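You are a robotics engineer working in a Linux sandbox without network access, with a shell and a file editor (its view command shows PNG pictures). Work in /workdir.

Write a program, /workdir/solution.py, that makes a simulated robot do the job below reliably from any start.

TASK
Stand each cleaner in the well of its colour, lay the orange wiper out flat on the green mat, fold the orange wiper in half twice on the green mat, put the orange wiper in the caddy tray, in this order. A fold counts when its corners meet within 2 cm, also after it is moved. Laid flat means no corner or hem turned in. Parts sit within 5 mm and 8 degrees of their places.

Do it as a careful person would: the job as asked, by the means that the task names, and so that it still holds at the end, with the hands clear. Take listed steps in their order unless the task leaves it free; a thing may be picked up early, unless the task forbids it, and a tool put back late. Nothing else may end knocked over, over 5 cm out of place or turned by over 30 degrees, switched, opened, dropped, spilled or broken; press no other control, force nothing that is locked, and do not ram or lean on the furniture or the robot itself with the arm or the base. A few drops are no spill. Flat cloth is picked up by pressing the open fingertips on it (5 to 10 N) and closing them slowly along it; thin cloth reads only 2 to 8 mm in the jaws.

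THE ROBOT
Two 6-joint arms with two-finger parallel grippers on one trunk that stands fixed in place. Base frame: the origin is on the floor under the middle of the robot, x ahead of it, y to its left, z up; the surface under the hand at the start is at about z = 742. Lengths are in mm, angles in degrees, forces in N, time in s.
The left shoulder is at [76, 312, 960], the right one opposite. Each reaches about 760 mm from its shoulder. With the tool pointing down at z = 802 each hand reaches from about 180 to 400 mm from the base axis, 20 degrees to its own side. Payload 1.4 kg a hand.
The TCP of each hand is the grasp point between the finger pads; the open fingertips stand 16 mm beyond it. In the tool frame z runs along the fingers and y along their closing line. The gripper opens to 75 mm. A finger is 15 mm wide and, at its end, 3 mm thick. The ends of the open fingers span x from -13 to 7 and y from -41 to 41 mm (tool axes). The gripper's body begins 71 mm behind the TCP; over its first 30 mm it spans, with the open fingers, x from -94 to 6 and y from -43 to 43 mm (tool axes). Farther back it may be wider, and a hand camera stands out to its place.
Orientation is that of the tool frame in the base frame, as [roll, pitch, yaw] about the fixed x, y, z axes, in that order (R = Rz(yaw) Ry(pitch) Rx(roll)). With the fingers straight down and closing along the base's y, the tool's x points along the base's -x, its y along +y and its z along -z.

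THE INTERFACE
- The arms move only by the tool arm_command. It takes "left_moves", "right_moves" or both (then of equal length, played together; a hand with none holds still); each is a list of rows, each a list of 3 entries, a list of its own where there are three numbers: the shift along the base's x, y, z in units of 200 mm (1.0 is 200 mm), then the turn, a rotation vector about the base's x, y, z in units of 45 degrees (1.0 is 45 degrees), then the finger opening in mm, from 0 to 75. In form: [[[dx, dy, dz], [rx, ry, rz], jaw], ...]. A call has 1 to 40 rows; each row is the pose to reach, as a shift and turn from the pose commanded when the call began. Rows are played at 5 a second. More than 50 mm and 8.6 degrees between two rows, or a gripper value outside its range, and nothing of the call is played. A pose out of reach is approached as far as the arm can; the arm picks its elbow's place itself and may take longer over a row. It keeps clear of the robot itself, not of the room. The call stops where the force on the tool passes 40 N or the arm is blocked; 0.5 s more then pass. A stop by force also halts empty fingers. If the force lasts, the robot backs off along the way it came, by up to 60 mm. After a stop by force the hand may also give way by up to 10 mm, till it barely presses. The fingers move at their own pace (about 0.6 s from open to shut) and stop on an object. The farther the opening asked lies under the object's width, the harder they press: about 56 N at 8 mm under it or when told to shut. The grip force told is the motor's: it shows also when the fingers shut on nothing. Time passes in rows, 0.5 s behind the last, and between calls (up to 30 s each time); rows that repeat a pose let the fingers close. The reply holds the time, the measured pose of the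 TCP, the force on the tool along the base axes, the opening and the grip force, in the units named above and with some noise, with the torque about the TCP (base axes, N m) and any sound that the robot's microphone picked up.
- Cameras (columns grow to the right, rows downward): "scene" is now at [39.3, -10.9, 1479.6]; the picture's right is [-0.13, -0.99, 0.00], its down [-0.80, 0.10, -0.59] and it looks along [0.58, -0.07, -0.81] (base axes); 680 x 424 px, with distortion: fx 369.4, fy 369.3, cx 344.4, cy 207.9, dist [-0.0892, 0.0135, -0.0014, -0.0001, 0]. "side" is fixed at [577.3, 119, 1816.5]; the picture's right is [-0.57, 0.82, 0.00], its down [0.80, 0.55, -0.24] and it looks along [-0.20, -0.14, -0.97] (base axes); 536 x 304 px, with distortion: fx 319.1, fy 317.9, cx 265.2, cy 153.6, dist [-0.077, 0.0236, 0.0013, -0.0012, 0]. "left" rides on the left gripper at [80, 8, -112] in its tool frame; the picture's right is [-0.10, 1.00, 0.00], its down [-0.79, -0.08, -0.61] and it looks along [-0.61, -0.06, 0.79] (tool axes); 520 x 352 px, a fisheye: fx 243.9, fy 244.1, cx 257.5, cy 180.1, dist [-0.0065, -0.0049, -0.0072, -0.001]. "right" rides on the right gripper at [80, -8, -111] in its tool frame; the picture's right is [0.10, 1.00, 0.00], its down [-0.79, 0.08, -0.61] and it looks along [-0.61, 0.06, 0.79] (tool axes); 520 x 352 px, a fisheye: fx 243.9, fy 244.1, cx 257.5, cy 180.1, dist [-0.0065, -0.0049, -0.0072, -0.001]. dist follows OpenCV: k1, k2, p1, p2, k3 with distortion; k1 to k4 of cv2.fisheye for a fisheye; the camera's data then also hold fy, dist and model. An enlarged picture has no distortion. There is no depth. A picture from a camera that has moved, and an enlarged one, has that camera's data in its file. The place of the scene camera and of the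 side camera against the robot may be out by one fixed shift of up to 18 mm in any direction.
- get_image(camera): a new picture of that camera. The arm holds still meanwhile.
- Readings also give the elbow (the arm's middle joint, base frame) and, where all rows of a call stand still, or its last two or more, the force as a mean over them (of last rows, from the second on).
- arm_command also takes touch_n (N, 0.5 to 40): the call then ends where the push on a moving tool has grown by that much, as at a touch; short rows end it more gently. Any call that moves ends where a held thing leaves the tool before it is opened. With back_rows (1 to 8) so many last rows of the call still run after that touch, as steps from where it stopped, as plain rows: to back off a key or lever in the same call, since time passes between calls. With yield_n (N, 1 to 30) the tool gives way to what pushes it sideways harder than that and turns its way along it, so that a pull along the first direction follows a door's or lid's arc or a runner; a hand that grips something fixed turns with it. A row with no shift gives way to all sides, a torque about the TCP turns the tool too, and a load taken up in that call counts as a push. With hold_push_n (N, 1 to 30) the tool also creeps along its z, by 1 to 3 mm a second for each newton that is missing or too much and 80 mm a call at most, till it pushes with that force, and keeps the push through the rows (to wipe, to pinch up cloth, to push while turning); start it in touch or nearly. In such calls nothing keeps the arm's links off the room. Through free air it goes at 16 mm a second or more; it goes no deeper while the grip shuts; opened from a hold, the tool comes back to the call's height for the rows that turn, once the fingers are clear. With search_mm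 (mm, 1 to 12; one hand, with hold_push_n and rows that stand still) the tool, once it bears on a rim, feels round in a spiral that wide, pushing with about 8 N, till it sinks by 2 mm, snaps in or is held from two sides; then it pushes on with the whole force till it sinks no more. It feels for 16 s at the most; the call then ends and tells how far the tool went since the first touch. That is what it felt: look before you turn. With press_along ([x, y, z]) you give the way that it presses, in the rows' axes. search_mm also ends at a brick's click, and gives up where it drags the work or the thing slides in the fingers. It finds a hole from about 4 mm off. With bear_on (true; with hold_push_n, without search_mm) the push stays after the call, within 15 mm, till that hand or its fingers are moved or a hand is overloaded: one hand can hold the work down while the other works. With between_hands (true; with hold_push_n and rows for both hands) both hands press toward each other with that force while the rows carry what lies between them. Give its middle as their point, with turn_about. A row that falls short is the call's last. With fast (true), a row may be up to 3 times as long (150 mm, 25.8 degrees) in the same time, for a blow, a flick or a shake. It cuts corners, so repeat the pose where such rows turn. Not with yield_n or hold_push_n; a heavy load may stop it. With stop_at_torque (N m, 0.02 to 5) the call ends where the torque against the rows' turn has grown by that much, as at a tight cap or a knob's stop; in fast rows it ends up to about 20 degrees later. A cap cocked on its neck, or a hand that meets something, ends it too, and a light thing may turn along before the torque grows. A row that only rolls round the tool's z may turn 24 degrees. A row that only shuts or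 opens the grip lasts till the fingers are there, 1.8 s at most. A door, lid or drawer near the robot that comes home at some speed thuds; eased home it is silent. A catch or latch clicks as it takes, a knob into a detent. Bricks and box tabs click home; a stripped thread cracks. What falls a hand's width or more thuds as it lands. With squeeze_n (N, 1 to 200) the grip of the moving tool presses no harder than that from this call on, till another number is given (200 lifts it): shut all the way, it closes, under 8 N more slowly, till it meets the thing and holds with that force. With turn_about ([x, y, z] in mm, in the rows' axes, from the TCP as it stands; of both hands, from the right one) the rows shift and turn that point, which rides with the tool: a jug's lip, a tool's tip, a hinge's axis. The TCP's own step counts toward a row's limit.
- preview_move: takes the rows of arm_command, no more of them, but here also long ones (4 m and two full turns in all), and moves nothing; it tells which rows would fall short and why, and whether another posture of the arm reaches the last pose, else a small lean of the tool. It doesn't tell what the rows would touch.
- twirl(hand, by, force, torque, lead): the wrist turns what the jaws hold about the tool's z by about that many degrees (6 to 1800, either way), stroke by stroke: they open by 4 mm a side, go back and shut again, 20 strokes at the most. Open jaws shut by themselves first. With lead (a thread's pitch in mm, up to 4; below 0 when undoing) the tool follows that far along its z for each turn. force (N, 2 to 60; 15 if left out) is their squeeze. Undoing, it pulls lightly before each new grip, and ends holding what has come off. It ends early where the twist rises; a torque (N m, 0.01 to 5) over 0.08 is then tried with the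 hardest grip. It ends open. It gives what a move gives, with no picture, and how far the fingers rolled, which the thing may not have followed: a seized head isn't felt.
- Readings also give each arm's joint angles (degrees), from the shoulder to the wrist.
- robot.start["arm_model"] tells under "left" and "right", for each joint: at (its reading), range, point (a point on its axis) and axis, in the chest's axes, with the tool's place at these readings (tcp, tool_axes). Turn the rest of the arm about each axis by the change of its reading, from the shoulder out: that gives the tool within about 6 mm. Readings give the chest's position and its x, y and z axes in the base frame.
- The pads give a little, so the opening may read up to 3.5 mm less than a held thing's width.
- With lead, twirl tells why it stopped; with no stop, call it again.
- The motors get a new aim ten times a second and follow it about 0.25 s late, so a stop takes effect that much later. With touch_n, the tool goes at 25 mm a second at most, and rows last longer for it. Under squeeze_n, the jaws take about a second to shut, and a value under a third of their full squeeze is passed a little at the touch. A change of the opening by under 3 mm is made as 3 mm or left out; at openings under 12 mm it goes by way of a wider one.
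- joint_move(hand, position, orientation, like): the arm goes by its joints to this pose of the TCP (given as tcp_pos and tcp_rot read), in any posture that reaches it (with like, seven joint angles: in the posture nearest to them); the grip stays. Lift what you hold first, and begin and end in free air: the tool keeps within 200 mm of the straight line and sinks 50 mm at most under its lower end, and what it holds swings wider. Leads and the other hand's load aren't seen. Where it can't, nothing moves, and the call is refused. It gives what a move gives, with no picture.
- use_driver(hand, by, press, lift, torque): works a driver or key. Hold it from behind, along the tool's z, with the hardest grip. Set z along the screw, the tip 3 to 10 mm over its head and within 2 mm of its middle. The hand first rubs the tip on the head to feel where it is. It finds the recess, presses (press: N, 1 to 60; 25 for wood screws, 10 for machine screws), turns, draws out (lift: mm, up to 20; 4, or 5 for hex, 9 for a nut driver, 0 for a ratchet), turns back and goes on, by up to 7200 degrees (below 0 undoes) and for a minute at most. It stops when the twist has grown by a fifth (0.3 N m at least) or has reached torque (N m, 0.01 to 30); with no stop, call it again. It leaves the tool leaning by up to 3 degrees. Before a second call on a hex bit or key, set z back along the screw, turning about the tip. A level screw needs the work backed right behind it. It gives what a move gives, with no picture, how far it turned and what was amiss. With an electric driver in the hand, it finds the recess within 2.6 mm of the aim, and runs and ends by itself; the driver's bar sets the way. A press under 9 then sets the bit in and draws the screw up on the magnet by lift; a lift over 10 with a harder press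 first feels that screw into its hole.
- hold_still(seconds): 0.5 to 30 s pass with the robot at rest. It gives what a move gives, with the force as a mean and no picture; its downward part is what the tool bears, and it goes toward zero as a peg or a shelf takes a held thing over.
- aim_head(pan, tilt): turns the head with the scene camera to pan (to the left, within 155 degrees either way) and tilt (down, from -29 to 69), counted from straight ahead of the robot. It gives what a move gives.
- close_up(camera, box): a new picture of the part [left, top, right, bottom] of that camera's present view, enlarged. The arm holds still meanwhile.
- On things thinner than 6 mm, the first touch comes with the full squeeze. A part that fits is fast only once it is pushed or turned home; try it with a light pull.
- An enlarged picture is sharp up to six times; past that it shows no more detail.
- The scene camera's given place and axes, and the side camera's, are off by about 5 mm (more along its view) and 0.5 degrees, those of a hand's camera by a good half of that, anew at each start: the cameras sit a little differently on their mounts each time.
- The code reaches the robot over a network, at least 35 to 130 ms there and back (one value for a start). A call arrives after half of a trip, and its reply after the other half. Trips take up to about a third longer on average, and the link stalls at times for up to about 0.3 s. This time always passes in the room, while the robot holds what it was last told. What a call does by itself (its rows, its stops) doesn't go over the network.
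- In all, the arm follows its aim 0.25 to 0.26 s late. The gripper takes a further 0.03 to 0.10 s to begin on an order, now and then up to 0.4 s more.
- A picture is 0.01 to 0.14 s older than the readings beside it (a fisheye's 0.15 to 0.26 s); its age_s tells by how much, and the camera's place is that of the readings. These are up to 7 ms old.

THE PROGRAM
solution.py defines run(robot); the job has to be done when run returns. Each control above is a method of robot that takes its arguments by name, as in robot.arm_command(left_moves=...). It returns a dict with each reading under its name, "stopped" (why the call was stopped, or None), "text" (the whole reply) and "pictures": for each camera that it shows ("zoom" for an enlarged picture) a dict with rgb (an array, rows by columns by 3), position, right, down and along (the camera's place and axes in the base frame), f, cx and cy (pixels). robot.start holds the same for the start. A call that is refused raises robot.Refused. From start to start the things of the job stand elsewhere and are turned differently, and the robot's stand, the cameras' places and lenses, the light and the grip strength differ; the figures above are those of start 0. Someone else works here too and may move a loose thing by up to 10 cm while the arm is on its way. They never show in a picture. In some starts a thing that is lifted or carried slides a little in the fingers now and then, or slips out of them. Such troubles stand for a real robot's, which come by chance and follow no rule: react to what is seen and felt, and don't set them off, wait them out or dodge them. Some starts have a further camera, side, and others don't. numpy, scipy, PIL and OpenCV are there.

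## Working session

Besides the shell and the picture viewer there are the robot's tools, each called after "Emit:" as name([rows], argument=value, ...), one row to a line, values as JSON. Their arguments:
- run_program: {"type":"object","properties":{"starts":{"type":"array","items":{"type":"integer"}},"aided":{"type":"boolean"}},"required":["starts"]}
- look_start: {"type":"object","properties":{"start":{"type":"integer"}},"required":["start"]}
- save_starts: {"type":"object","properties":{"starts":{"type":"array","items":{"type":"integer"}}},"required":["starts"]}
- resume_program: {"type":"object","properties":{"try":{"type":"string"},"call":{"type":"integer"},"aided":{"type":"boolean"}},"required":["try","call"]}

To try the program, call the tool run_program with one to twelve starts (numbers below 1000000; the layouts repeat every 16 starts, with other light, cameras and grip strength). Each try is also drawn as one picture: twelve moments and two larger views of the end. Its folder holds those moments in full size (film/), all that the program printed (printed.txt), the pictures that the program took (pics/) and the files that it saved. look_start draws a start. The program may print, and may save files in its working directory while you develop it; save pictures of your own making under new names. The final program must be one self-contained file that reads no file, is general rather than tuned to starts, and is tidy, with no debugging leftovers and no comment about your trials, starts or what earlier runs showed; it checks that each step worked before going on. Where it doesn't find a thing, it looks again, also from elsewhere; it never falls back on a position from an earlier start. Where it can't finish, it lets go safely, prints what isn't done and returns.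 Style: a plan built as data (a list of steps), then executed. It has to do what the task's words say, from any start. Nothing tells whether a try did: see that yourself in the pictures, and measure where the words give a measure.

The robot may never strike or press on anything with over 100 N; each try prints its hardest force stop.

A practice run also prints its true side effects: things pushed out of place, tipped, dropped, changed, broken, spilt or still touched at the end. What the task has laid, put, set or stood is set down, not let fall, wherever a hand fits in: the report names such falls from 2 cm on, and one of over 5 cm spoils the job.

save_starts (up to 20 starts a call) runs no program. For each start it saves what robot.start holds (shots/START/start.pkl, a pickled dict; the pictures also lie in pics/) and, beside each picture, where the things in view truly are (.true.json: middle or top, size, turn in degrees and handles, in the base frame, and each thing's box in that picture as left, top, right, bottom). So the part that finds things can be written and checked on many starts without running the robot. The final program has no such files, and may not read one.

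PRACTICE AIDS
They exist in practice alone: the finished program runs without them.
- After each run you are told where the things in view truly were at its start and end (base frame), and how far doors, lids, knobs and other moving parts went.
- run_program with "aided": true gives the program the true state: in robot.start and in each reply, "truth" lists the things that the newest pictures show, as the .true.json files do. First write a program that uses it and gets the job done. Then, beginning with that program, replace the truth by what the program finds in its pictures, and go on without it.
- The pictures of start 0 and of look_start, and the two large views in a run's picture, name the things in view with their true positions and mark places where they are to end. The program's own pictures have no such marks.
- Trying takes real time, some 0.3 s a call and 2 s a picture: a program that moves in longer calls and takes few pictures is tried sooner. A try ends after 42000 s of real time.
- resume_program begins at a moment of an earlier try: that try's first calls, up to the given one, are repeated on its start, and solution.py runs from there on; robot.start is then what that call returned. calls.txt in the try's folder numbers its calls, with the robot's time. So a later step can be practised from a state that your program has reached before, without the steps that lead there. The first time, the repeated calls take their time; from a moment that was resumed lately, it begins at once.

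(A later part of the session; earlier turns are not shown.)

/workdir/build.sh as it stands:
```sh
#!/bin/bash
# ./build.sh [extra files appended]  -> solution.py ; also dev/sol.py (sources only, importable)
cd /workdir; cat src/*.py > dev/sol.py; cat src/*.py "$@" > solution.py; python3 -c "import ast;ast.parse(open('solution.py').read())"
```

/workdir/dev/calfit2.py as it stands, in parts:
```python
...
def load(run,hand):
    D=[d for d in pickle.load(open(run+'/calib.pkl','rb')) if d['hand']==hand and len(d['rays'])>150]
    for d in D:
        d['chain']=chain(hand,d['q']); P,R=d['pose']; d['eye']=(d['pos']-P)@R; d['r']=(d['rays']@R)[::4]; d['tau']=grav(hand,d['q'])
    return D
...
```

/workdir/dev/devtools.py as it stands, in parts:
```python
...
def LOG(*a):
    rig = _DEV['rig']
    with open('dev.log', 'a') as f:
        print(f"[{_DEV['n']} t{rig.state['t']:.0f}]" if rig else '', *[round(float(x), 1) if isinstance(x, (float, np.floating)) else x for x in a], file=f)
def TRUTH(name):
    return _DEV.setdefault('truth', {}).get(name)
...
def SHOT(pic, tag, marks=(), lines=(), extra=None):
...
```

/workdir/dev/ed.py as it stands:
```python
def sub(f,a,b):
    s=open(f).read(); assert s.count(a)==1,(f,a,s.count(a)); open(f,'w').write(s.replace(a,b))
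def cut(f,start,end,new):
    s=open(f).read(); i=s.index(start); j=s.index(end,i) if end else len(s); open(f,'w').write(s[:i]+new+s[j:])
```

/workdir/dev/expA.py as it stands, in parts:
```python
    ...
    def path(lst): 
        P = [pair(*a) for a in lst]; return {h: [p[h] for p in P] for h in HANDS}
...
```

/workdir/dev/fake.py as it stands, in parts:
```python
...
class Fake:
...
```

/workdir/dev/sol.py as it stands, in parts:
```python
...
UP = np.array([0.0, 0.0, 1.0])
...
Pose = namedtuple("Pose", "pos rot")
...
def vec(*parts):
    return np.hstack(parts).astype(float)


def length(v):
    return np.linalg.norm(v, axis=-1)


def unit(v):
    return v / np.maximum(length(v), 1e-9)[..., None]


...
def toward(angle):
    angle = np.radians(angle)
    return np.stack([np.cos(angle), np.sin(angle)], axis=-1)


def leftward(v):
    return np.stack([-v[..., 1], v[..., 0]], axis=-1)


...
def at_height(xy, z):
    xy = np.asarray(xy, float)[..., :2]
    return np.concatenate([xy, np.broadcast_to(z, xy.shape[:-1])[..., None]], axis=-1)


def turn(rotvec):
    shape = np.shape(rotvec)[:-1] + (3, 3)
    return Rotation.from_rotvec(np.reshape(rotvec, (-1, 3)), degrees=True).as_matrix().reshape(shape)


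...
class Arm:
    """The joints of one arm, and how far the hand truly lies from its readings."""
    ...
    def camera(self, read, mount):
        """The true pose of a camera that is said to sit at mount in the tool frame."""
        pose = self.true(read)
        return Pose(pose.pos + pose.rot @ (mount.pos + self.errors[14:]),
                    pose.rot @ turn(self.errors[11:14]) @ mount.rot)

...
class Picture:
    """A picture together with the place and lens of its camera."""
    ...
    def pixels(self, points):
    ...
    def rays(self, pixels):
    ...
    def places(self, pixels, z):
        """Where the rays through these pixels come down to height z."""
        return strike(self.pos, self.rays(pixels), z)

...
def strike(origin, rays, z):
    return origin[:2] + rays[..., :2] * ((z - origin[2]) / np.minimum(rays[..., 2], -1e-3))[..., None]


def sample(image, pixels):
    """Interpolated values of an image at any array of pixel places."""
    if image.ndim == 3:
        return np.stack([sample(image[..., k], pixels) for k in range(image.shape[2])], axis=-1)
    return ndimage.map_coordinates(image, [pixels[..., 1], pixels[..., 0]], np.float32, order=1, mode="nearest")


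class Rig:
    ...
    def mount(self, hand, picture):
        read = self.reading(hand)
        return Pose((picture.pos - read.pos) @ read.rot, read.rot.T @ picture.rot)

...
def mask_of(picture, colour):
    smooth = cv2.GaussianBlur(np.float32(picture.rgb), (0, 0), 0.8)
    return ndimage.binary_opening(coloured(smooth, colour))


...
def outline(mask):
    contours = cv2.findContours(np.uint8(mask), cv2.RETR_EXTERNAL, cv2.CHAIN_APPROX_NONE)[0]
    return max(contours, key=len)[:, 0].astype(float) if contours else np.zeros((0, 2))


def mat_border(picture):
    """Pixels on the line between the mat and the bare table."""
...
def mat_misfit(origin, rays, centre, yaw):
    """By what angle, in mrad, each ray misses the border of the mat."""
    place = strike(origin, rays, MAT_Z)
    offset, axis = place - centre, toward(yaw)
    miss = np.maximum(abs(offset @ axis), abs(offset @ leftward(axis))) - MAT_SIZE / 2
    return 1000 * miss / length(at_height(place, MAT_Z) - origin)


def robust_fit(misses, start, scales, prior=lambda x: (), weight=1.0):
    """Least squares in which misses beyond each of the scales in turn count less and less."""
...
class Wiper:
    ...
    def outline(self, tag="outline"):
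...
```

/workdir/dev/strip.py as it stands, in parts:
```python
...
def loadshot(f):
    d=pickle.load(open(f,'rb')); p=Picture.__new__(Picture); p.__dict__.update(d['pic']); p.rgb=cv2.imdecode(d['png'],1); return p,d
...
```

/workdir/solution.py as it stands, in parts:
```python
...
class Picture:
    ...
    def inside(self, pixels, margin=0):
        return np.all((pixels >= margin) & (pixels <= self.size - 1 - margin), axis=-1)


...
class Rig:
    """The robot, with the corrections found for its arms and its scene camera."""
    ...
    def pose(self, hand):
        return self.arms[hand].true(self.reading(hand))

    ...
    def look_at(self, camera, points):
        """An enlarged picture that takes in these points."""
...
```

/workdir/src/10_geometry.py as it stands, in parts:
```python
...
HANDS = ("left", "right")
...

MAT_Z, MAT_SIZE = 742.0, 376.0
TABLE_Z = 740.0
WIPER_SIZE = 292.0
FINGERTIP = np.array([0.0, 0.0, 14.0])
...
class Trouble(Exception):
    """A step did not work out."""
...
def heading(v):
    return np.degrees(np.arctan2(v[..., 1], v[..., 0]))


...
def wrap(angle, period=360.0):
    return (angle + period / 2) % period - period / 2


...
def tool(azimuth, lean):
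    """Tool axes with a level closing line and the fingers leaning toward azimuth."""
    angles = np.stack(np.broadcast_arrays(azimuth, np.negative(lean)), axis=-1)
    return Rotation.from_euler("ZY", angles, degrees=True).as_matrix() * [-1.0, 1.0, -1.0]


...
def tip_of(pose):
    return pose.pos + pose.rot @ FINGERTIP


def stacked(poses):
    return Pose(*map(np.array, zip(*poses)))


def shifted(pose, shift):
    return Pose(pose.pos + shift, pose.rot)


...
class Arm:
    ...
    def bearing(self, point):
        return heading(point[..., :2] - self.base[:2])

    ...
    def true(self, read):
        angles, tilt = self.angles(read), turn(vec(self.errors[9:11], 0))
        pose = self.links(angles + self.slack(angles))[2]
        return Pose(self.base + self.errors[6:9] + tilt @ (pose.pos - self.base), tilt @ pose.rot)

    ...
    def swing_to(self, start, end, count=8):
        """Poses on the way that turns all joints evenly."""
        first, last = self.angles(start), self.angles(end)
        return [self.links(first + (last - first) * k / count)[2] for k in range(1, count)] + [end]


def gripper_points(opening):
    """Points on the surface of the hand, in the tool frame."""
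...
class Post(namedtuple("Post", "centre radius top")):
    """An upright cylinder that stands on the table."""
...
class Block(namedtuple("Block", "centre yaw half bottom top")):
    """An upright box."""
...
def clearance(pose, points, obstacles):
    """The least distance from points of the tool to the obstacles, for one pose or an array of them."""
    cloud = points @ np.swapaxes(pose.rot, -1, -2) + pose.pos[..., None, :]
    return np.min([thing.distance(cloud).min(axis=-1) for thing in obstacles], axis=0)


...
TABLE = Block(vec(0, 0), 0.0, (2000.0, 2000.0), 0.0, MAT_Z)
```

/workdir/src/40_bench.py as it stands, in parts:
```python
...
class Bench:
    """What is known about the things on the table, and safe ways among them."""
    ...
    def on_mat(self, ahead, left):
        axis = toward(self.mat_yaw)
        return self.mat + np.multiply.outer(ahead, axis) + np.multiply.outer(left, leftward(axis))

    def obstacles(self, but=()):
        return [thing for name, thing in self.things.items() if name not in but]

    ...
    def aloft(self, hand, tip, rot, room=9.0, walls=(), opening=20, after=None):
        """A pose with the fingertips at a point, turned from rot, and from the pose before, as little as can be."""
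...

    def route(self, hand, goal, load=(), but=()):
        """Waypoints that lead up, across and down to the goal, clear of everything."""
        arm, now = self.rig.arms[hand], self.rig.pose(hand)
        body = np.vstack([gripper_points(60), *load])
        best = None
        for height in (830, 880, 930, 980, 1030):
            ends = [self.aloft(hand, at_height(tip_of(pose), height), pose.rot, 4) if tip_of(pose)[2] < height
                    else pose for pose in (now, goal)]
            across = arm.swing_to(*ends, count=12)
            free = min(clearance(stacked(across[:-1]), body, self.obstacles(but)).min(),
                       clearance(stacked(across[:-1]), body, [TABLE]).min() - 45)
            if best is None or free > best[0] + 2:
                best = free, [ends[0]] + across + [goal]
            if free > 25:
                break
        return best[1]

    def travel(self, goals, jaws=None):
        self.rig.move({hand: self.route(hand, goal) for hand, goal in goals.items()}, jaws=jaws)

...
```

```bash
cd /workdir; cat > dev/matsize.py <<'E'
import sys,glob; sys.path.insert(0,'/workdir/dev')
from strip import *
import sol
np.set_printoptions(precision=2,suppress=True,linewidth=200)
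def hull_miss(model,q):
    h=model[cv2.convexHull(np.float32(model),returnPoints=False)[:,0]]
    n=-leftward(unit(np.roll(h,-1,0)-h)); return (q@n.T-(h*n).sum(1)).max(1)
def cyl(top,r,h): 
    c=at_height(r*toward(np.arange(0,360,7.5)),0)+top; return np.vstack([c,c-h*UP])
D={'can':('red',22,125,'contact cleaner can',20.6,30),'bottle':('blue',19,100,'alcohol bottle',11.4,21),'tube':('green',15,90,'swab tube',13.2,21.5),'pen':('yellow',10,110,'grease pen',8.9,21)}
for s in (0,1,3,11):
    p0,d=loadshot(glob.glob(f'runs/014_start{s}/my/*_scene.pkl')[0]); tm=vec(d['truth']['green mat']['top'][:2]); rays=p0.rays(mat_border(p0))
    caps=[]
    for k,(col,r,H,name,cr,ch) in D.items():
        p,d=loadshot(glob.glob(f'runs/014_start{s}/my/*_{k}.pkl')[0]); top=vec(d['truth'][name]['centre'][:2],740+H); off=d['extra']['mat']-tm
        lab,n=ndimage.label(mask_of(p,col)); c=p.pixels(top+vec(off,-5)).round().astype(int); q=outline(lab==lab[c[1],c[0]])
        x=robust_fit(lambda x:hull_miss(p.pixels(cyl(top+vec(x[:2],0),cr,ch)),q)+.5,vec(off),(10,1.5)); caps.append((unit(top+vec(x,0)-p.pos),top))
    def f(x):
        sol.MAT_SIZE=x[6]; R=turn(x[3:6]); o=p0.pos+x[:3]
        return vec(mat_misfit(o,rays@R.T,tm,0)/10,*[strike(o,R@r,t[2])-t[:2] for r,t in caps])
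    x=robust_fit(f,vec(-off,0,0,0,0,376),(10,2)); print(s,x,f(x)[-8:],'scene z shift',pickle.load(open(f'runs/014_start{s}/state.pkl','rb'))['scene'][0])
res=[]
for f in sorted(glob.glob('runs/01[23]_start*/calib_*.pkl')):
    c=pickle.load(open(f,'rb')); hand=f.split('_')[-1][:-4]; arm=Arm(hand); views=[(Pose(*a),Pose(*b),r) for a,b,r in c['views']]
    p=Picture.__new__(Picture); p.__dict__.update(c['picture']); mount=views[-1][1]
    def misses(x):
        sol.MAT_SIZE=378+x[-1]; arm.errors=Arm.USUAL_ERRORS+x[:-1]*Arm.ERROR_SPREAD
        return vec(*[mat_misfit(e.pos,rays@e.rot.T,c['mat'],c['yaw']) for e,rays in [(arm.camera(r,m),rays) for r,m,rays in views]])
    def prior(x):
        e=x[:-1]*Arm.ERROR_SPREAD; p.pos,p.rot=mount.pos+e[14:],turn(e[11:14])@mount.rot
        return vec(x[:-1],(p.pixels(c['ends'])-c['seen']).ravel()/.7)
    x=robust_fit(misses,np.zeros(18),(60,15,4),prior,weight=1/12); res.append(378+x[-1])
    if len(res)>=16: break
print(np.array(res),np.median(res))
E
python dev/matsize.py
```

```text
0 [  2.66  -1.94  10.37   0.1    0.12   0.49 380.67] [-0.29  0.05  0.5  -0.47  0.43 -0.13 -0.58  0.24] scene z shift [ -0.    -0.   -16.93]
1 [ -7.5    1.31  10.02  -0.08   0.09  -0.21 381.28] [ 0.24  0.21 -0.18  0.08 -0.13 -0.47  0.02 -0.02] scene z shift [-0.   -0.   -6.16]
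3 [  6.42   4.2   10.34  -0.16   0.27  -0.37 381.37] [-0.11  0.12  0.03 -0.24  0.11  0.28 -0.09 -0.18] scene z shift [ -0.   -0.  -24.3]
11 [  2.11   4.6   12.16  -0.23   0.33  -0.06 381.58] [ 0.06  0.06  0.07 -0.26  0.46 -0.69 -0.51  0.35] scene z shift [-0.  -0.  -4.9]
[384.23 377.22 390.89 377.3  386.97 379.44 382.41 377.52 380.62 380.01 389.91 383.69 388.07 375.42 387.56 379.72] 381.5124745539121
```

```bash
cd /workdir; python - <<'E'
import sys,glob; sys.path.insert(0,'dev')
from strip import *
np.set_printoptions(precision=2,suppress=True,linewidth=220)
ims=[]
for s,t in ((0,'wells'),(0,'htube'),(3,'hpen')):
    p,d=loadshot(glob.glob(f'runs/014_start{s}/my/*_{t}.pkl')[0]); im=(255*(p.rgb/255.)**.45).astype('u1'); ims.append(cv2.resize(im,(680,440)))
Image.fromarray(np.hstack(ims)).save('v/a.png')
for s in (0,3):
    p,d=loadshot(glob.glob(f'runs/014_start{s}/my/*_wells.pkl')[0]); mat=d['extra']['mat']; p.pos=p.pos+[0,0,10]
    for col,r in (('red',22),('blue',19),('green',15),('yellow',10)):
        m=mask_of(p,col); P=p.places(np.argwhere(m)[:,::-1].astype(float),778.)-mat; P=P[(abs(P[:,0]-65)<30)]
        x=robust_fit(lambda x:length(P-x[:2])-x[2],vec(np.median(P,0),r+3),(5,3))
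        rr=np.arange(r-2,r+8,.1); G=mat+x[:2]+rr[:,None,None]*toward(np.arange(0,360,3.)); prof=sample(p.rgb,p.pixels(at_height(G,778.))).mean(1)
        lin=(prof/255)**1.0; g=length(np.gradient(lin,axis=0)); i=np.argmax(g*(rr<x[2])); j=np.argmax(g*(rr>x[2]+1)); print(s,col,x,'inner',rr[i].round(2),'outer',rr[j].round(2))
E
```

```text
0 red [ 71.44 391.09  24.22] inner 22.9 outer 26.5
0 blue [ 71.23 336.88  21.4 ] inner 19.9 outer 23.5
0 green [ 70.85 289.72  17.39] inner 15.9 outer 19.5
0 yellow [ 70.53 249.64  12.62] inner 10.9 outer 14.5
3 red [ 65.28 391.54  24.51] inner 22.9 outer 26.5
3 blue [ 65.6  337.32  21.57] inner 19.9 outer 23.5
3 green [ 65.84 290.16  17.56] inner 15.9 outer 19.5
3 yellow [ 66.06 250.08  12.76] inner 10.9 outer 14.5
```

View /workdir/v/a.png

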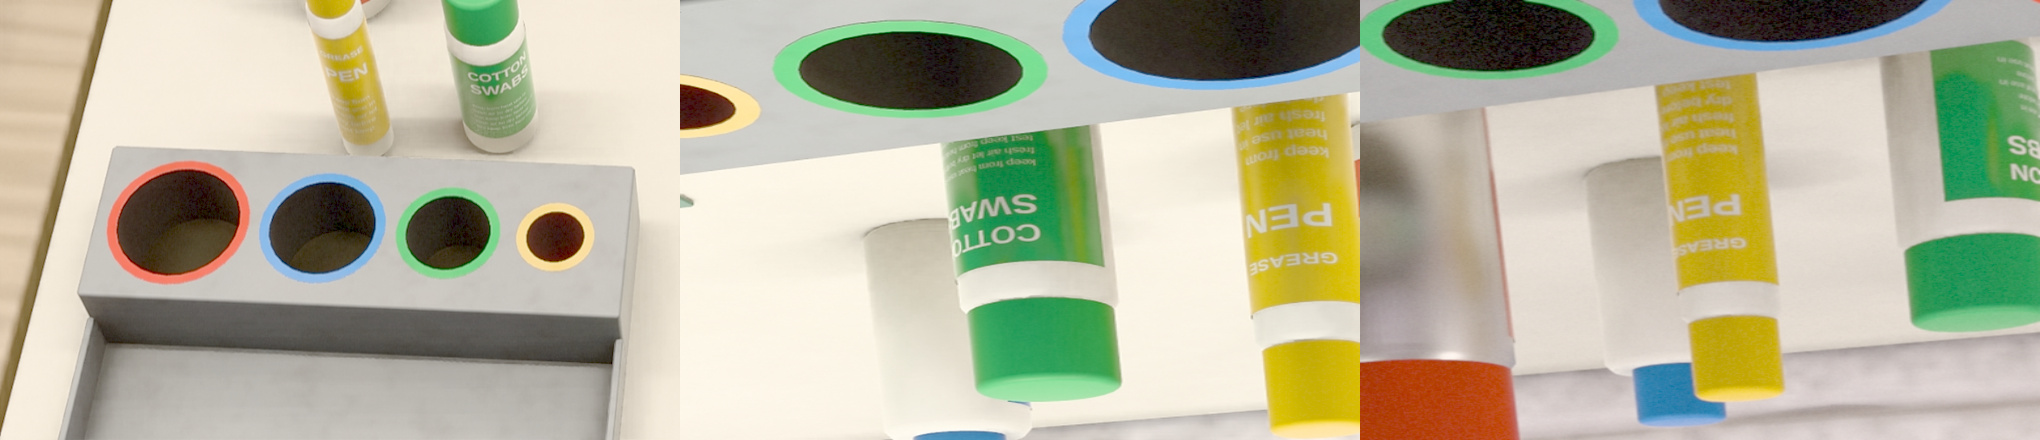

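```bash
cd /workdir
python - <<'E'
import sys; sys.path.insert(0,'dev')
from ed import sub,cut
sub('src/10_geometry.py','742.0, 376.0','742.0, 381.0')
sub('src/10_geometry.py','WIPER_SIZE = 292.0','WIPER_SIZE = 296.0')
cut('src/40_bench.py','    def route(self','    def travel(self','''    def risk(self, poses, body, but):
        """How little room each of an array of poses leaves to the things on the table."""
        return np.maximum(28 - clearance(poses, body, self.obstacles(but)), 0) ** 2

    def way_up(self, hand, pose, height, body, but):
        """The pose at a height to which a straight way from this pose is the safest, and its risk."""
        arm, rise = self.rig.arms[hand], height - tip_of(pose)[2]
        if rise <= 0:
            return pose, 0.0
        shifts = at_height([back * toward(arm.bearing(pose.pos) + 180 + swerve) for swerve in (0, -45, 45)
                            for back in (0, 30, 60, 100, 140, 190, 240, -40, -80)], rise)
        ways = Pose(pose.pos + shifts[:, None] * np.linspace(0.125, 1, 8)[:, None], pose.rot)
        reached = arm.room(ways).min(axis=1) > min(arm.room(pose), 5) - 1
        if not reached.any():
            return self.aloft(hand, at_height(tip_of(pose), height), pose.rot, 4), 300.0
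        risk = (self.risk(Pose(ways.pos[reached], pose.rot), body, but).sum(axis=1)
                + 0.3 * length(shifts[reached, :2]))
        return shifted(pose, shifts[reached][np.argmin(risk)]), risk.min()

    def route(self, hand, goal, load=(), but=()):
        """Waypoints that lead up, across and down to the goal, clear of everything."""
        arm, now = self.rig.arms[hand], self.rig.pose(hand)
        body = np.vstack([gripper_points(60), *load])
        best = np.inf, None
        for height in range(830, 1011, 30):
            (first, up), (last, down) = (self.way_up(hand, pose, height, body, but) for pose in (now, goal))
            across = arm.swing_to(first, last, count=20)
            low = np.maximum(70 - clearance(stacked(across[:-1]), body, [TABLE]), 0) ** 2
            risk = (self.risk(stacked(across), body, but).sum() + low.sum()) * 2 + up + down + (height - 830)
            if risk < best[0]:
                best = risk, [first] + across + [goal]
            if best[0] <= height - 800:
                break
        return best[1]

''')
E
cat > src/50_cleaners.py <<'E'


# ------------------------------------------------------------- the cleaners

# seat is the place of the cleaner's well along the row of wells.
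Cleaner = namedtuple("Cleaner", "name colour radius height cap_radius cap_height seat")
CLEANERS = (Cleaner("contact cleaner can", "red", 22.0, 125.0, 20.9, 30.0, 66.5),
            Cleaner("alcohol bottle", "blue", 19.0, 100.0, 11.4, 21.0, 12.5),
            Cleaner("swab tube", "green", 15.0, 90.0, 13.5, 21.5, -34.5),
            Cleaner("grease pen", "yellow", 10.0, 110.0, 9.0, 21.0, -74.5))
RIM_Z, FLOOR_Z = 778.0, 744.0
RING = 2.75  # from a cleaner's side to the middle of the coloured ring round its well

# A cleaner's pose: the middle of its top, and the way from there to its foot.
Rod = namedtuple("Rod", "top axis")
# How to move a cleaner: the poses that grip it where it is and in its well, each with the way that leads out.
Transfer = namedtuple("Transfer", "cleaner hand pick pick_exit place place_exit")


def barrel(rod, radius, depths, count=48):
    """Circles round a rod at these depths below its top."""
    first, second = np.linalg.svd(rod.axis[None])[2][1:]
    circle = radius * toward(np.arange(count) * 360 / count) @ [first, second]
    return (rod.top + np.multiply.outer(depths, rod.axis)[:, None] + circle).reshape(-1, 3)


def hull(pixels):
    return pixels[cv2.convexHull(np.float32(pixels), returnPoints=False)[:, 0]]


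def beyond(polygon, pixels):
    """How far each pixel lies outside a convex polygon."""
    normals = -leftward(unit(np.roll(polygon, -1, axis=0) - polygon))
    return (pixels @ normals.T - (polygon * normals).sum(axis=1)).max(axis=1)


def sight_cap(picture, cleaner, guess, spread, hinges=()):
    """The pose that best explains a cleaner's cap in a picture, and how well it does so, from 0 to 1.

    The top may lie off the guess by spread along the three axes, and the rod may have turned about the hinges."""
    def moved(x):
        return Rod(guess.top + x[:3] * spread, turn(x[3:] @ np.reshape(hinges, (-1, 3))) @ guess.axis)

    def shape(x):
        return hull(picture.pixels(barrel(moved(x), cleaner.cap_radius, (0, cleaner.cap_height))))

    labels, _ = ndimage.label(mask_of(picture, cleaner.colour))
    best = None, 0.0
    for label in 1 + np.flatnonzero(np.bincount(labels.ravel())[1:] > 20):
        blob = ndimage.binary_fill_holes(labels == label)
        across = np.linalg.svd(picture.rays(np.argwhere(blob).mean(axis=0)[::-1])[None])[2][1:]
        middle = guess.top + guess.axis * cleaner.cap_height / 2
        x = vec(np.linalg.pinv(across * spread) @ across @ (picture.pos - middle), np.zeros(len(hinges)))
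        if length(x) > 3 or not 0.4 < blob.sum() / max(cv2.contourArea(np.float32(shape(x))), 1) < 2:
            continue
        border = outline(blob)
        x = robust_fit(lambda x: beyond(shape(x), border) + 0.5, x, (6, 1), lambda x: x, weight=5 / len(border) ** 0.5)
        model = cv2.fillConvexPoly(np.zeros(blob.shape, np.uint8), np.int32(shape(x) * 16), 1, shift=4) > 0
        match = (model & blob).sum() / (model | blob).sum()
        if match > best[1]:
            best = moved(x), match
    return best


class Row(namedtuple("Row", "middle yaw")):
    """The caddy's row of wells; yaw is the heading from the tray to the wells."""

    def at(self, ahead, left):
        axis = toward(self.yaw)
        return self.middle + at_height(np.multiply.outer(ahead, axis) + np.multiply.outer(left, leftward(axis)), 0)

    def well(self, cleaner):
        return self.at(0, cleaner.seat)


def sight_wells(picture, guess, reach, hidden=()):
    """The row of wells within reach of the guess, or None; hidden are cleaners with their poses, in front of it."""
    masks = {cleaner: np.uint8(mask_of(picture, cleaner.colour)) for cleaner in CLEANERS}
    for cleaner, rod in hidden:
        cover = hull(picture.pixels(barrel(rod, cleaner.radius + 1, (0, cleaner.height))))
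        cv2.fillConvexPoly(masks[cleaner], np.int32(cover), 0)
    steps = np.arange(-reach - 100, reach + 100.1, 1.5)
    ground = guess.middle + at_height(np.stack(np.meshgrid(steps, steps), axis=-1), 0)
    pixels = picture.pixels(ground)
    around = np.hypot(*np.meshgrid(*[np.arange(-33, 33.1, 1.5)] * 2))
    scores = {}
    for cleaner, mask in masks.items():
        ring, beside = (abs(around - cleaner.radius - RING - off) < 1.6 for off in (0, 5))
        scores[cleaner] = cv2.filter2D(sample(mask, pixels) * picture.inside(pixels), -1,
                                       ring / ring.sum() - beside / beside.sum())
    yaws = guess.yaw + np.arange(-1, 1.01, 0.05) * min(reach / 4, 30)
    votes = np.array([sum(np.roll(score, -np.int32(np.round(cleaner.seat * leftward(toward(yaw)) / 1.5))[::-1], (0, 1))
                          for cleaner, score in scores.items()) for yaw in yaws])
    k, *cell = np.unravel_index(np.argmax(votes), votes.shape)
    if votes.max() < 0.6:
        return None
    row = Row(ground[tuple(cell)], yaws[k])
    rays = {cleaner: picture.rays(np.argwhere(mask)[:, ::-1]) for cleaner, mask in masks.items() if mask.any()}

    def misses(x):
        moved = Row(row.middle + x[:3], row.yaw + x[3])
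        return [length(strike(picture.pos, part, moved.middle[2]) - moved.well(cleaner)[:2]) - cleaner.radius - RING
                for cleaner, part in rays.items()]

    x, whole = np.zeros(4), rays
    for band in (4.5, 3.2):
        rays = whole
        rays = {cleaner: part[abs(miss) < band] for (cleaner, part), miss in zip(whole.items(), misses(x))}
        x = robust_fit(lambda x: vec(*misses(x)), x, (6,), lambda x: x / 8, 8 / sum(map(len, rays.values())) ** 0.5)
    return Row(row.middle + x[:3], row.yaw + x[3])


class Caddy:
    """Finding the cleaners and standing them in their wells."""

    LEANS = np.arange(-20, 70, 6.0)
    DEPTHS = vec(12, 5)  # of the grip, below the cap
    AZIMUTHS = np.arange(-170, 180, 10.0)
    SLANTS = vec(1, 0.5, 0)  # of the way in and out: along the fingers, straight up, or between

    def __init__(self, bench):
        self.bench, self.rig = bench, bench.rig
        self.row, self.rods, self.seated = None, {}, set()

    def seat(self, cleaner):
        return Rod(at_height(self.row.well(cleaner), FLOOR_Z + cleaner.height), -UP)

    @staticmethod
    def post(cleaner, rod):
        return Post(rod.top[:2], cleaner.radius, rod.top[2])

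    def survey(self, held=None):
        """Look for the caddy and the cleaners with the scene camera; tell which cleaners are not to be seen."""
        bench = self.bench
        area = at_height(bench.on_mat(vec(-60, -60, 450, 450), vec(-120, 560, -120, 560)), 800.0)
        picture = self.rig.look_at("scene", area)
        row = sight_wells(picture, self.row or Row(vec(bench.on_mat(60, 320), RIM_Z), bench.mat_yaw), 120,
                          [(cleaner, self.seat(cleaner)) for cleaner in self.seated])
        if row is None:
            raise Trouble("the caddy is not to be seen")
        self.row = Row(vec(strike(picture.pos, row.middle - picture.pos, RIM_Z), RIM_Z), row.yaw)
        for name, ahead, left, half, top in (("wells", 0, 0, (32, 100), RIM_Z), ("front rim", -229, 0, (3, 100), 768),
                                             ("left rim", -131, 98, (100, 3), 768),
                                             ("right rim", -131, -98, (100, 3), 768),
                                             ("other work", 100, 450, (500, 300), 850)):
            bench.things[name] = Block(self.row.at(ahead, left)[:2], row.yaw, half, TABLE_Z, top)
        unseen = []
        for cleaner in (cleaner for cleaner in CLEANERS if cleaner != held):
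            rod, match = sight_cap(picture, cleaner, Rod(vec(bench.on_mat(200, 250), TABLE_Z + cleaner.height), -UP),
                                   vec(100, 140, 0.2))
            LOG('survey', cleaner.colour, rod and rod.top, 100 * match, ERR(bench, cleaner, rod))
            if match < 0.72:
                unseen.append(cleaner)
                continue
            seat = self.seat(cleaner)
            self.seated.discard(cleaner)
            if length(strike(picture.pos, rod.top - picture.pos, seat.top[2]) - seat.top[:2]) < 5:
                self.seated.add(cleaner)
                rod = seat
            self.rods[cleaner] = rod
            bench.things[cleaner.name] = self.post(cleaner, rod)
        SHOT(picture, 'survey', marks=[self.row.well(c) for c in CLEANERS] + [r.top for r in self.rods.values()])
        return unseen

    def ways_in(self, hand, cleaner, rod, opening, rise, others):
        """All ways to grip an upright cleaner: poses, exits, a cost, and the gaps to the fixed and the other things."""
        lean, depth, azimuth, slant = np.meshgrid(self.LEANS, self.DEPTHS + cleaner.cap_height, self.AZIMUTHS,
                                                  self.SLANTS, indexing="ij")
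        poses = Pose(rod.top - depth[..., None] * UP, tool(azimuth.ravel(), lean.ravel()).reshape(*lean.shape, 3, 3))
        back = slant * np.tan(np.radians(np.clip(lean, 0, 48)))
        exits = (depth + 40)[..., None] * at_height(-back[..., None] * toward(azimuth), 1.0)
        arm = self.rig.arms[hand]
        room = np.min([arm.room(shifted(poses, shift)) for shift in (0, exits, rise * UP)], axis=0)
        reached = room > 3
        cost = np.where(reached, 2 * np.maximum(12 - room, 0) + 0.2 * abs(lean) + 3 * (depth.max() > depth)
                        + 0.04 * abs(wrap(azimuth - arm.bearing(rod.top))) + 2 * abs(slant - 0.5), np.inf)
        ways = Pose(poses.pos[reached] + np.multiply.outer((0, 0.3, 0.65, 1), exits[reached]), poses.rot[reached])
        groups = {"fixed": [TABLE, *self.bench.obstacles([other.name for other in CLEANERS])], **others}
        gaps = {name: np.full(cost.shape, np.inf) for name in groups}
        for name, group in groups.items():
            if reached.any():
                gaps[name][reached] = clearance(ways, gripper_points(opening), group).min(axis=0)
        return poses, exits, cost, gaps

    def choose(self):
        """The transfer with which the safest order of all that are still to be made begins."""
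        waiting = [cleaner for cleaner in self.rods if cleaner not in self.seated]
        options = {}
        for cleaner, hand in itertools.product(waiting, HANDS):
            others = {(other, placed): [self.post(other, self.seat(other) if placed else self.rods[other])]
                      for other in self.rods for placed in (False, True) if other != cleaner}
            options[cleaner, hand] = (
                self.ways_in(hand, cleaner, self.rods[cleaner], 2 * cleaner.radius + 18, 20, others),
                self.ways_in(hand, cleaner, self.seat(cleaner), 2 * cleaner.radius + 8, 50, others))

        def best(cleaner, placed):
            found = []
            for hand in HANDS:
                costs = []
                for _, _, cost, gaps in options[cleaner, hand]:
                    gap = np.min([gaps["fixed"]] + [gaps[other, other in placed]
                                                    for other in self.rods if other != cleaner], axis=0)
                    costs.append(cost + 0.25 * np.maximum(18 - gap, 0) ** 2 + 1000 * (gap < 2))
                total = sum(cost.min(axis=(2, 3)) for cost in costs)
                grip = np.unravel_index(np.argmin(total), total.shape)
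                ends = []
                for (poses, exits, _, gaps), cost in zip(options[cleaner, hand], costs):
                    k = grip + np.unravel_index(np.argmin(cost[grip]), cost.shape[2:])
                    ends += [Pose(poses.pos[k], poses.rot[k]), exits[k]]
                found.append((total[grip], Transfer(cleaner, hand, *ends)))
            return min(found, key=lambda item: item[0])

        orders = [[best(cleaner, self.seated.union(order[:k])) for k, cleaner in enumerate(order)]
                  for order in itertools.permutations(waiting)]
        order = min(orders, key=lambda order: sum(min(cost, 3000 - 100 * k) for k, (cost, _) in enumerate(order)))
        LOG('order', *[f"{t.cleaner.colour} {t.hand[0]} c{c:.0f} lean{np.degrees(np.arcsin(-t.pick.rot[2, 0])):.0f} az{heading(-leftward(t.pick.rot[:2, 1])):.0f}/{heading(-leftward(t.place.rot[:2, 1])):.0f} |" for c, t in order])
        if order[0][0] >= 1000:
            raise Trouble(f"no hand has room to move the {order[0][1].cleaner.name}")
        return order[0][1]
E
cat >> dev/devtools.py <<'E'
def ERR(bench, cleaner, rod):
    t = TRUTH(cleaner.name); m = TRUTH('green mat')
    if not (t and m and rod): return ''
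    return f"err {rod.top + rod.axis * cleaner.height / 2 - t['centre'] - vec(bench.mat - m['top'][:2], 0)} tilt {t['tilt']}"
E
./build.sh dev/devtools.py; cat > dev/plancheck.py <<'E'
import sys,time,json,glob; sys.path[:0]=['/workdir','/workdir/dev']
import solution as S
from solution import *
from fake import Fake
S.LOG=lambda *a:print('  ',*a) if a[0]=='order' else 0; S.SHOT=lambda *a,**k:0
for st in range(16):
    T={}
    for f in glob.glob(f'/workdir/shots/{st}/pics/*.true.json'):
        for t in json.load(open(f)): T[t['name']]=t
    r=Fake(st); rig=Rig(r); bench=Bench(rig); bench.mat=vec(T['green mat']['top'][:2]); c=Caddy(bench)
    c.row=row=Row(vec(bench.on_mat(65,325),RIM_Z),0.)
    for name, ahead, left, half, top in (("wells", 0, 0, (32, 100), RIM_Z), ("front rim", -229, 0, (3, 100), 768),("left rim", -131, 98, (100, 3), 768),("right rim", -131, -98, (100, 3), 768),("other work", 100, 450, (500, 300), 850)):
        bench.things[name] = Block(c.row.at(ahead, left)[:2], row.yaw, half, TABLE_Z, top)
    for k in CLEANERS:
        if k.name in T: c.rods[k]=Rod(vec(T[k.name]['centre'][:2],740+k.height),-UP)
    t=time.time(); print(st,len(c.rods),end='')
    try: c.choose()
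    except Trouble as e: print(e)
    if st==0: print(time.time()-t)
E
python dev/plancheck.py
```

```text
Traceback (most recent call last):
  File "/workdir/dev/plancheck.py", line 9, in <module>
    for t in json.load(open(f)): T[t['name']]=t
                                   ~^^^^^^^^
TypeError: string indices must be integers, not 'str'
```

```bash
cd /workdir; sed -i "s/for t in json.load(open(f)): T/for t in json.load(open(f))['things']: T/" dev/plancheck.py; python dev/plancheck.py
```

```text
0 4   order blue l c17 lean40 az0/-10 | red l c14 lean28 az-10/-80 | green l c20 lean-2 az-130/-70 | yellow l c7 lean10 az-10/-90 |
13.394036769866943
1 4   order blue l c17 lean40 az-40/-30 | red r c24 lean40 az20/80 | green r c27 lean34 az20/80 | yellow l c6 lean10 az-20/-90 |
2 4   order red l c14 lean34 az-20/-10 | green l c27 lean40 az-30/-30 | blue r c16 lean34 az10/90 | yellow l c9 lean16 az-20/-90 |
3 4   order red l c7 lean16 az-40/-20 | blue r c20 lean46 az30/80 | green l c15 lean4 az40/-70 | yellow l c6 lean10 az-20/-90 |
4 4   order green l c29 lean46 az10/-30 | blue l c14 lean22 az-60/-90 | red l c21 lean34 az-30/80 | yellow l c8 lean10 az-60/-90 |
5 4   order yellow l c14 lean34 az-10/-30 | red l c19 lean46 az-10/-10 | blue l c26 lean40 az-10/70 | green l c31 lean10 az-20/-90 |
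6 4   order blue l c13 lean28 az-30/-20 | red l c12 lean22 az-10/-80 | green l c13 lean4 az-20/-70 | yellow l c7 lean10 az-10/-90 |
7 4   order yellow l c4 lean10 az-10/-30 | green l c29 lean28 az10/-90 | red l c16 lean40 az-30/-10 | blue l c37 lean34 az-10/80 |
8 4   order yellow l c9 lean22 az0/-20 | green l c15 lean4 az-20/60 | red l c19 lean46 az-10/0 | blue l c27 lean34 az-10/80 |
9 4   order yellow l c17 lean40 az-30/-30 | blue l c13 lean28 az0/-20 | green l c28 lean22 az-30/-90 | red l c27 lean34 az-40/70 |
10 4   order blue l c25 lean58 az-20/-20 | red r c30 lean52 az20/90 | green l c21 lean-8 az-130/-80 | yellow l c8 lean-2 az-100/-100 |
11 4   order yellow l c10 lean22 az0/-10 | green l c27 lean28 az-10/-90 | blue l c6 lean4 az-50/60 | red l c12 lean22 az0/70 |
12 4   order blue l c17 lean40 az0/0 | red l c4 lean4 az-10/60 | green l c29 lean34 az-30/80 | yellow l c16 lean-20 az-110/-90 |
13 4   order red l c19 lean46 az-20/-10 | blue l c30 lean40 az10/70 | green l c21 lean-8 az80/-80 | yellow l c4 lean4 az-10/-80 |
14 4   order red l c19 lean46 az0/0 | blue l c36 lean52 az-10/80 | green l c17 lean-2 az-120/-60 | yellow l c7 lean10 az10/-90 |
15 4   order red l c23 lean58 az-30/-10 | green l c17 lean10 az-20/-20 | blue l c30 lean34 az-40/80 | yellow l c9 lean16 az-10/-90 |
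```

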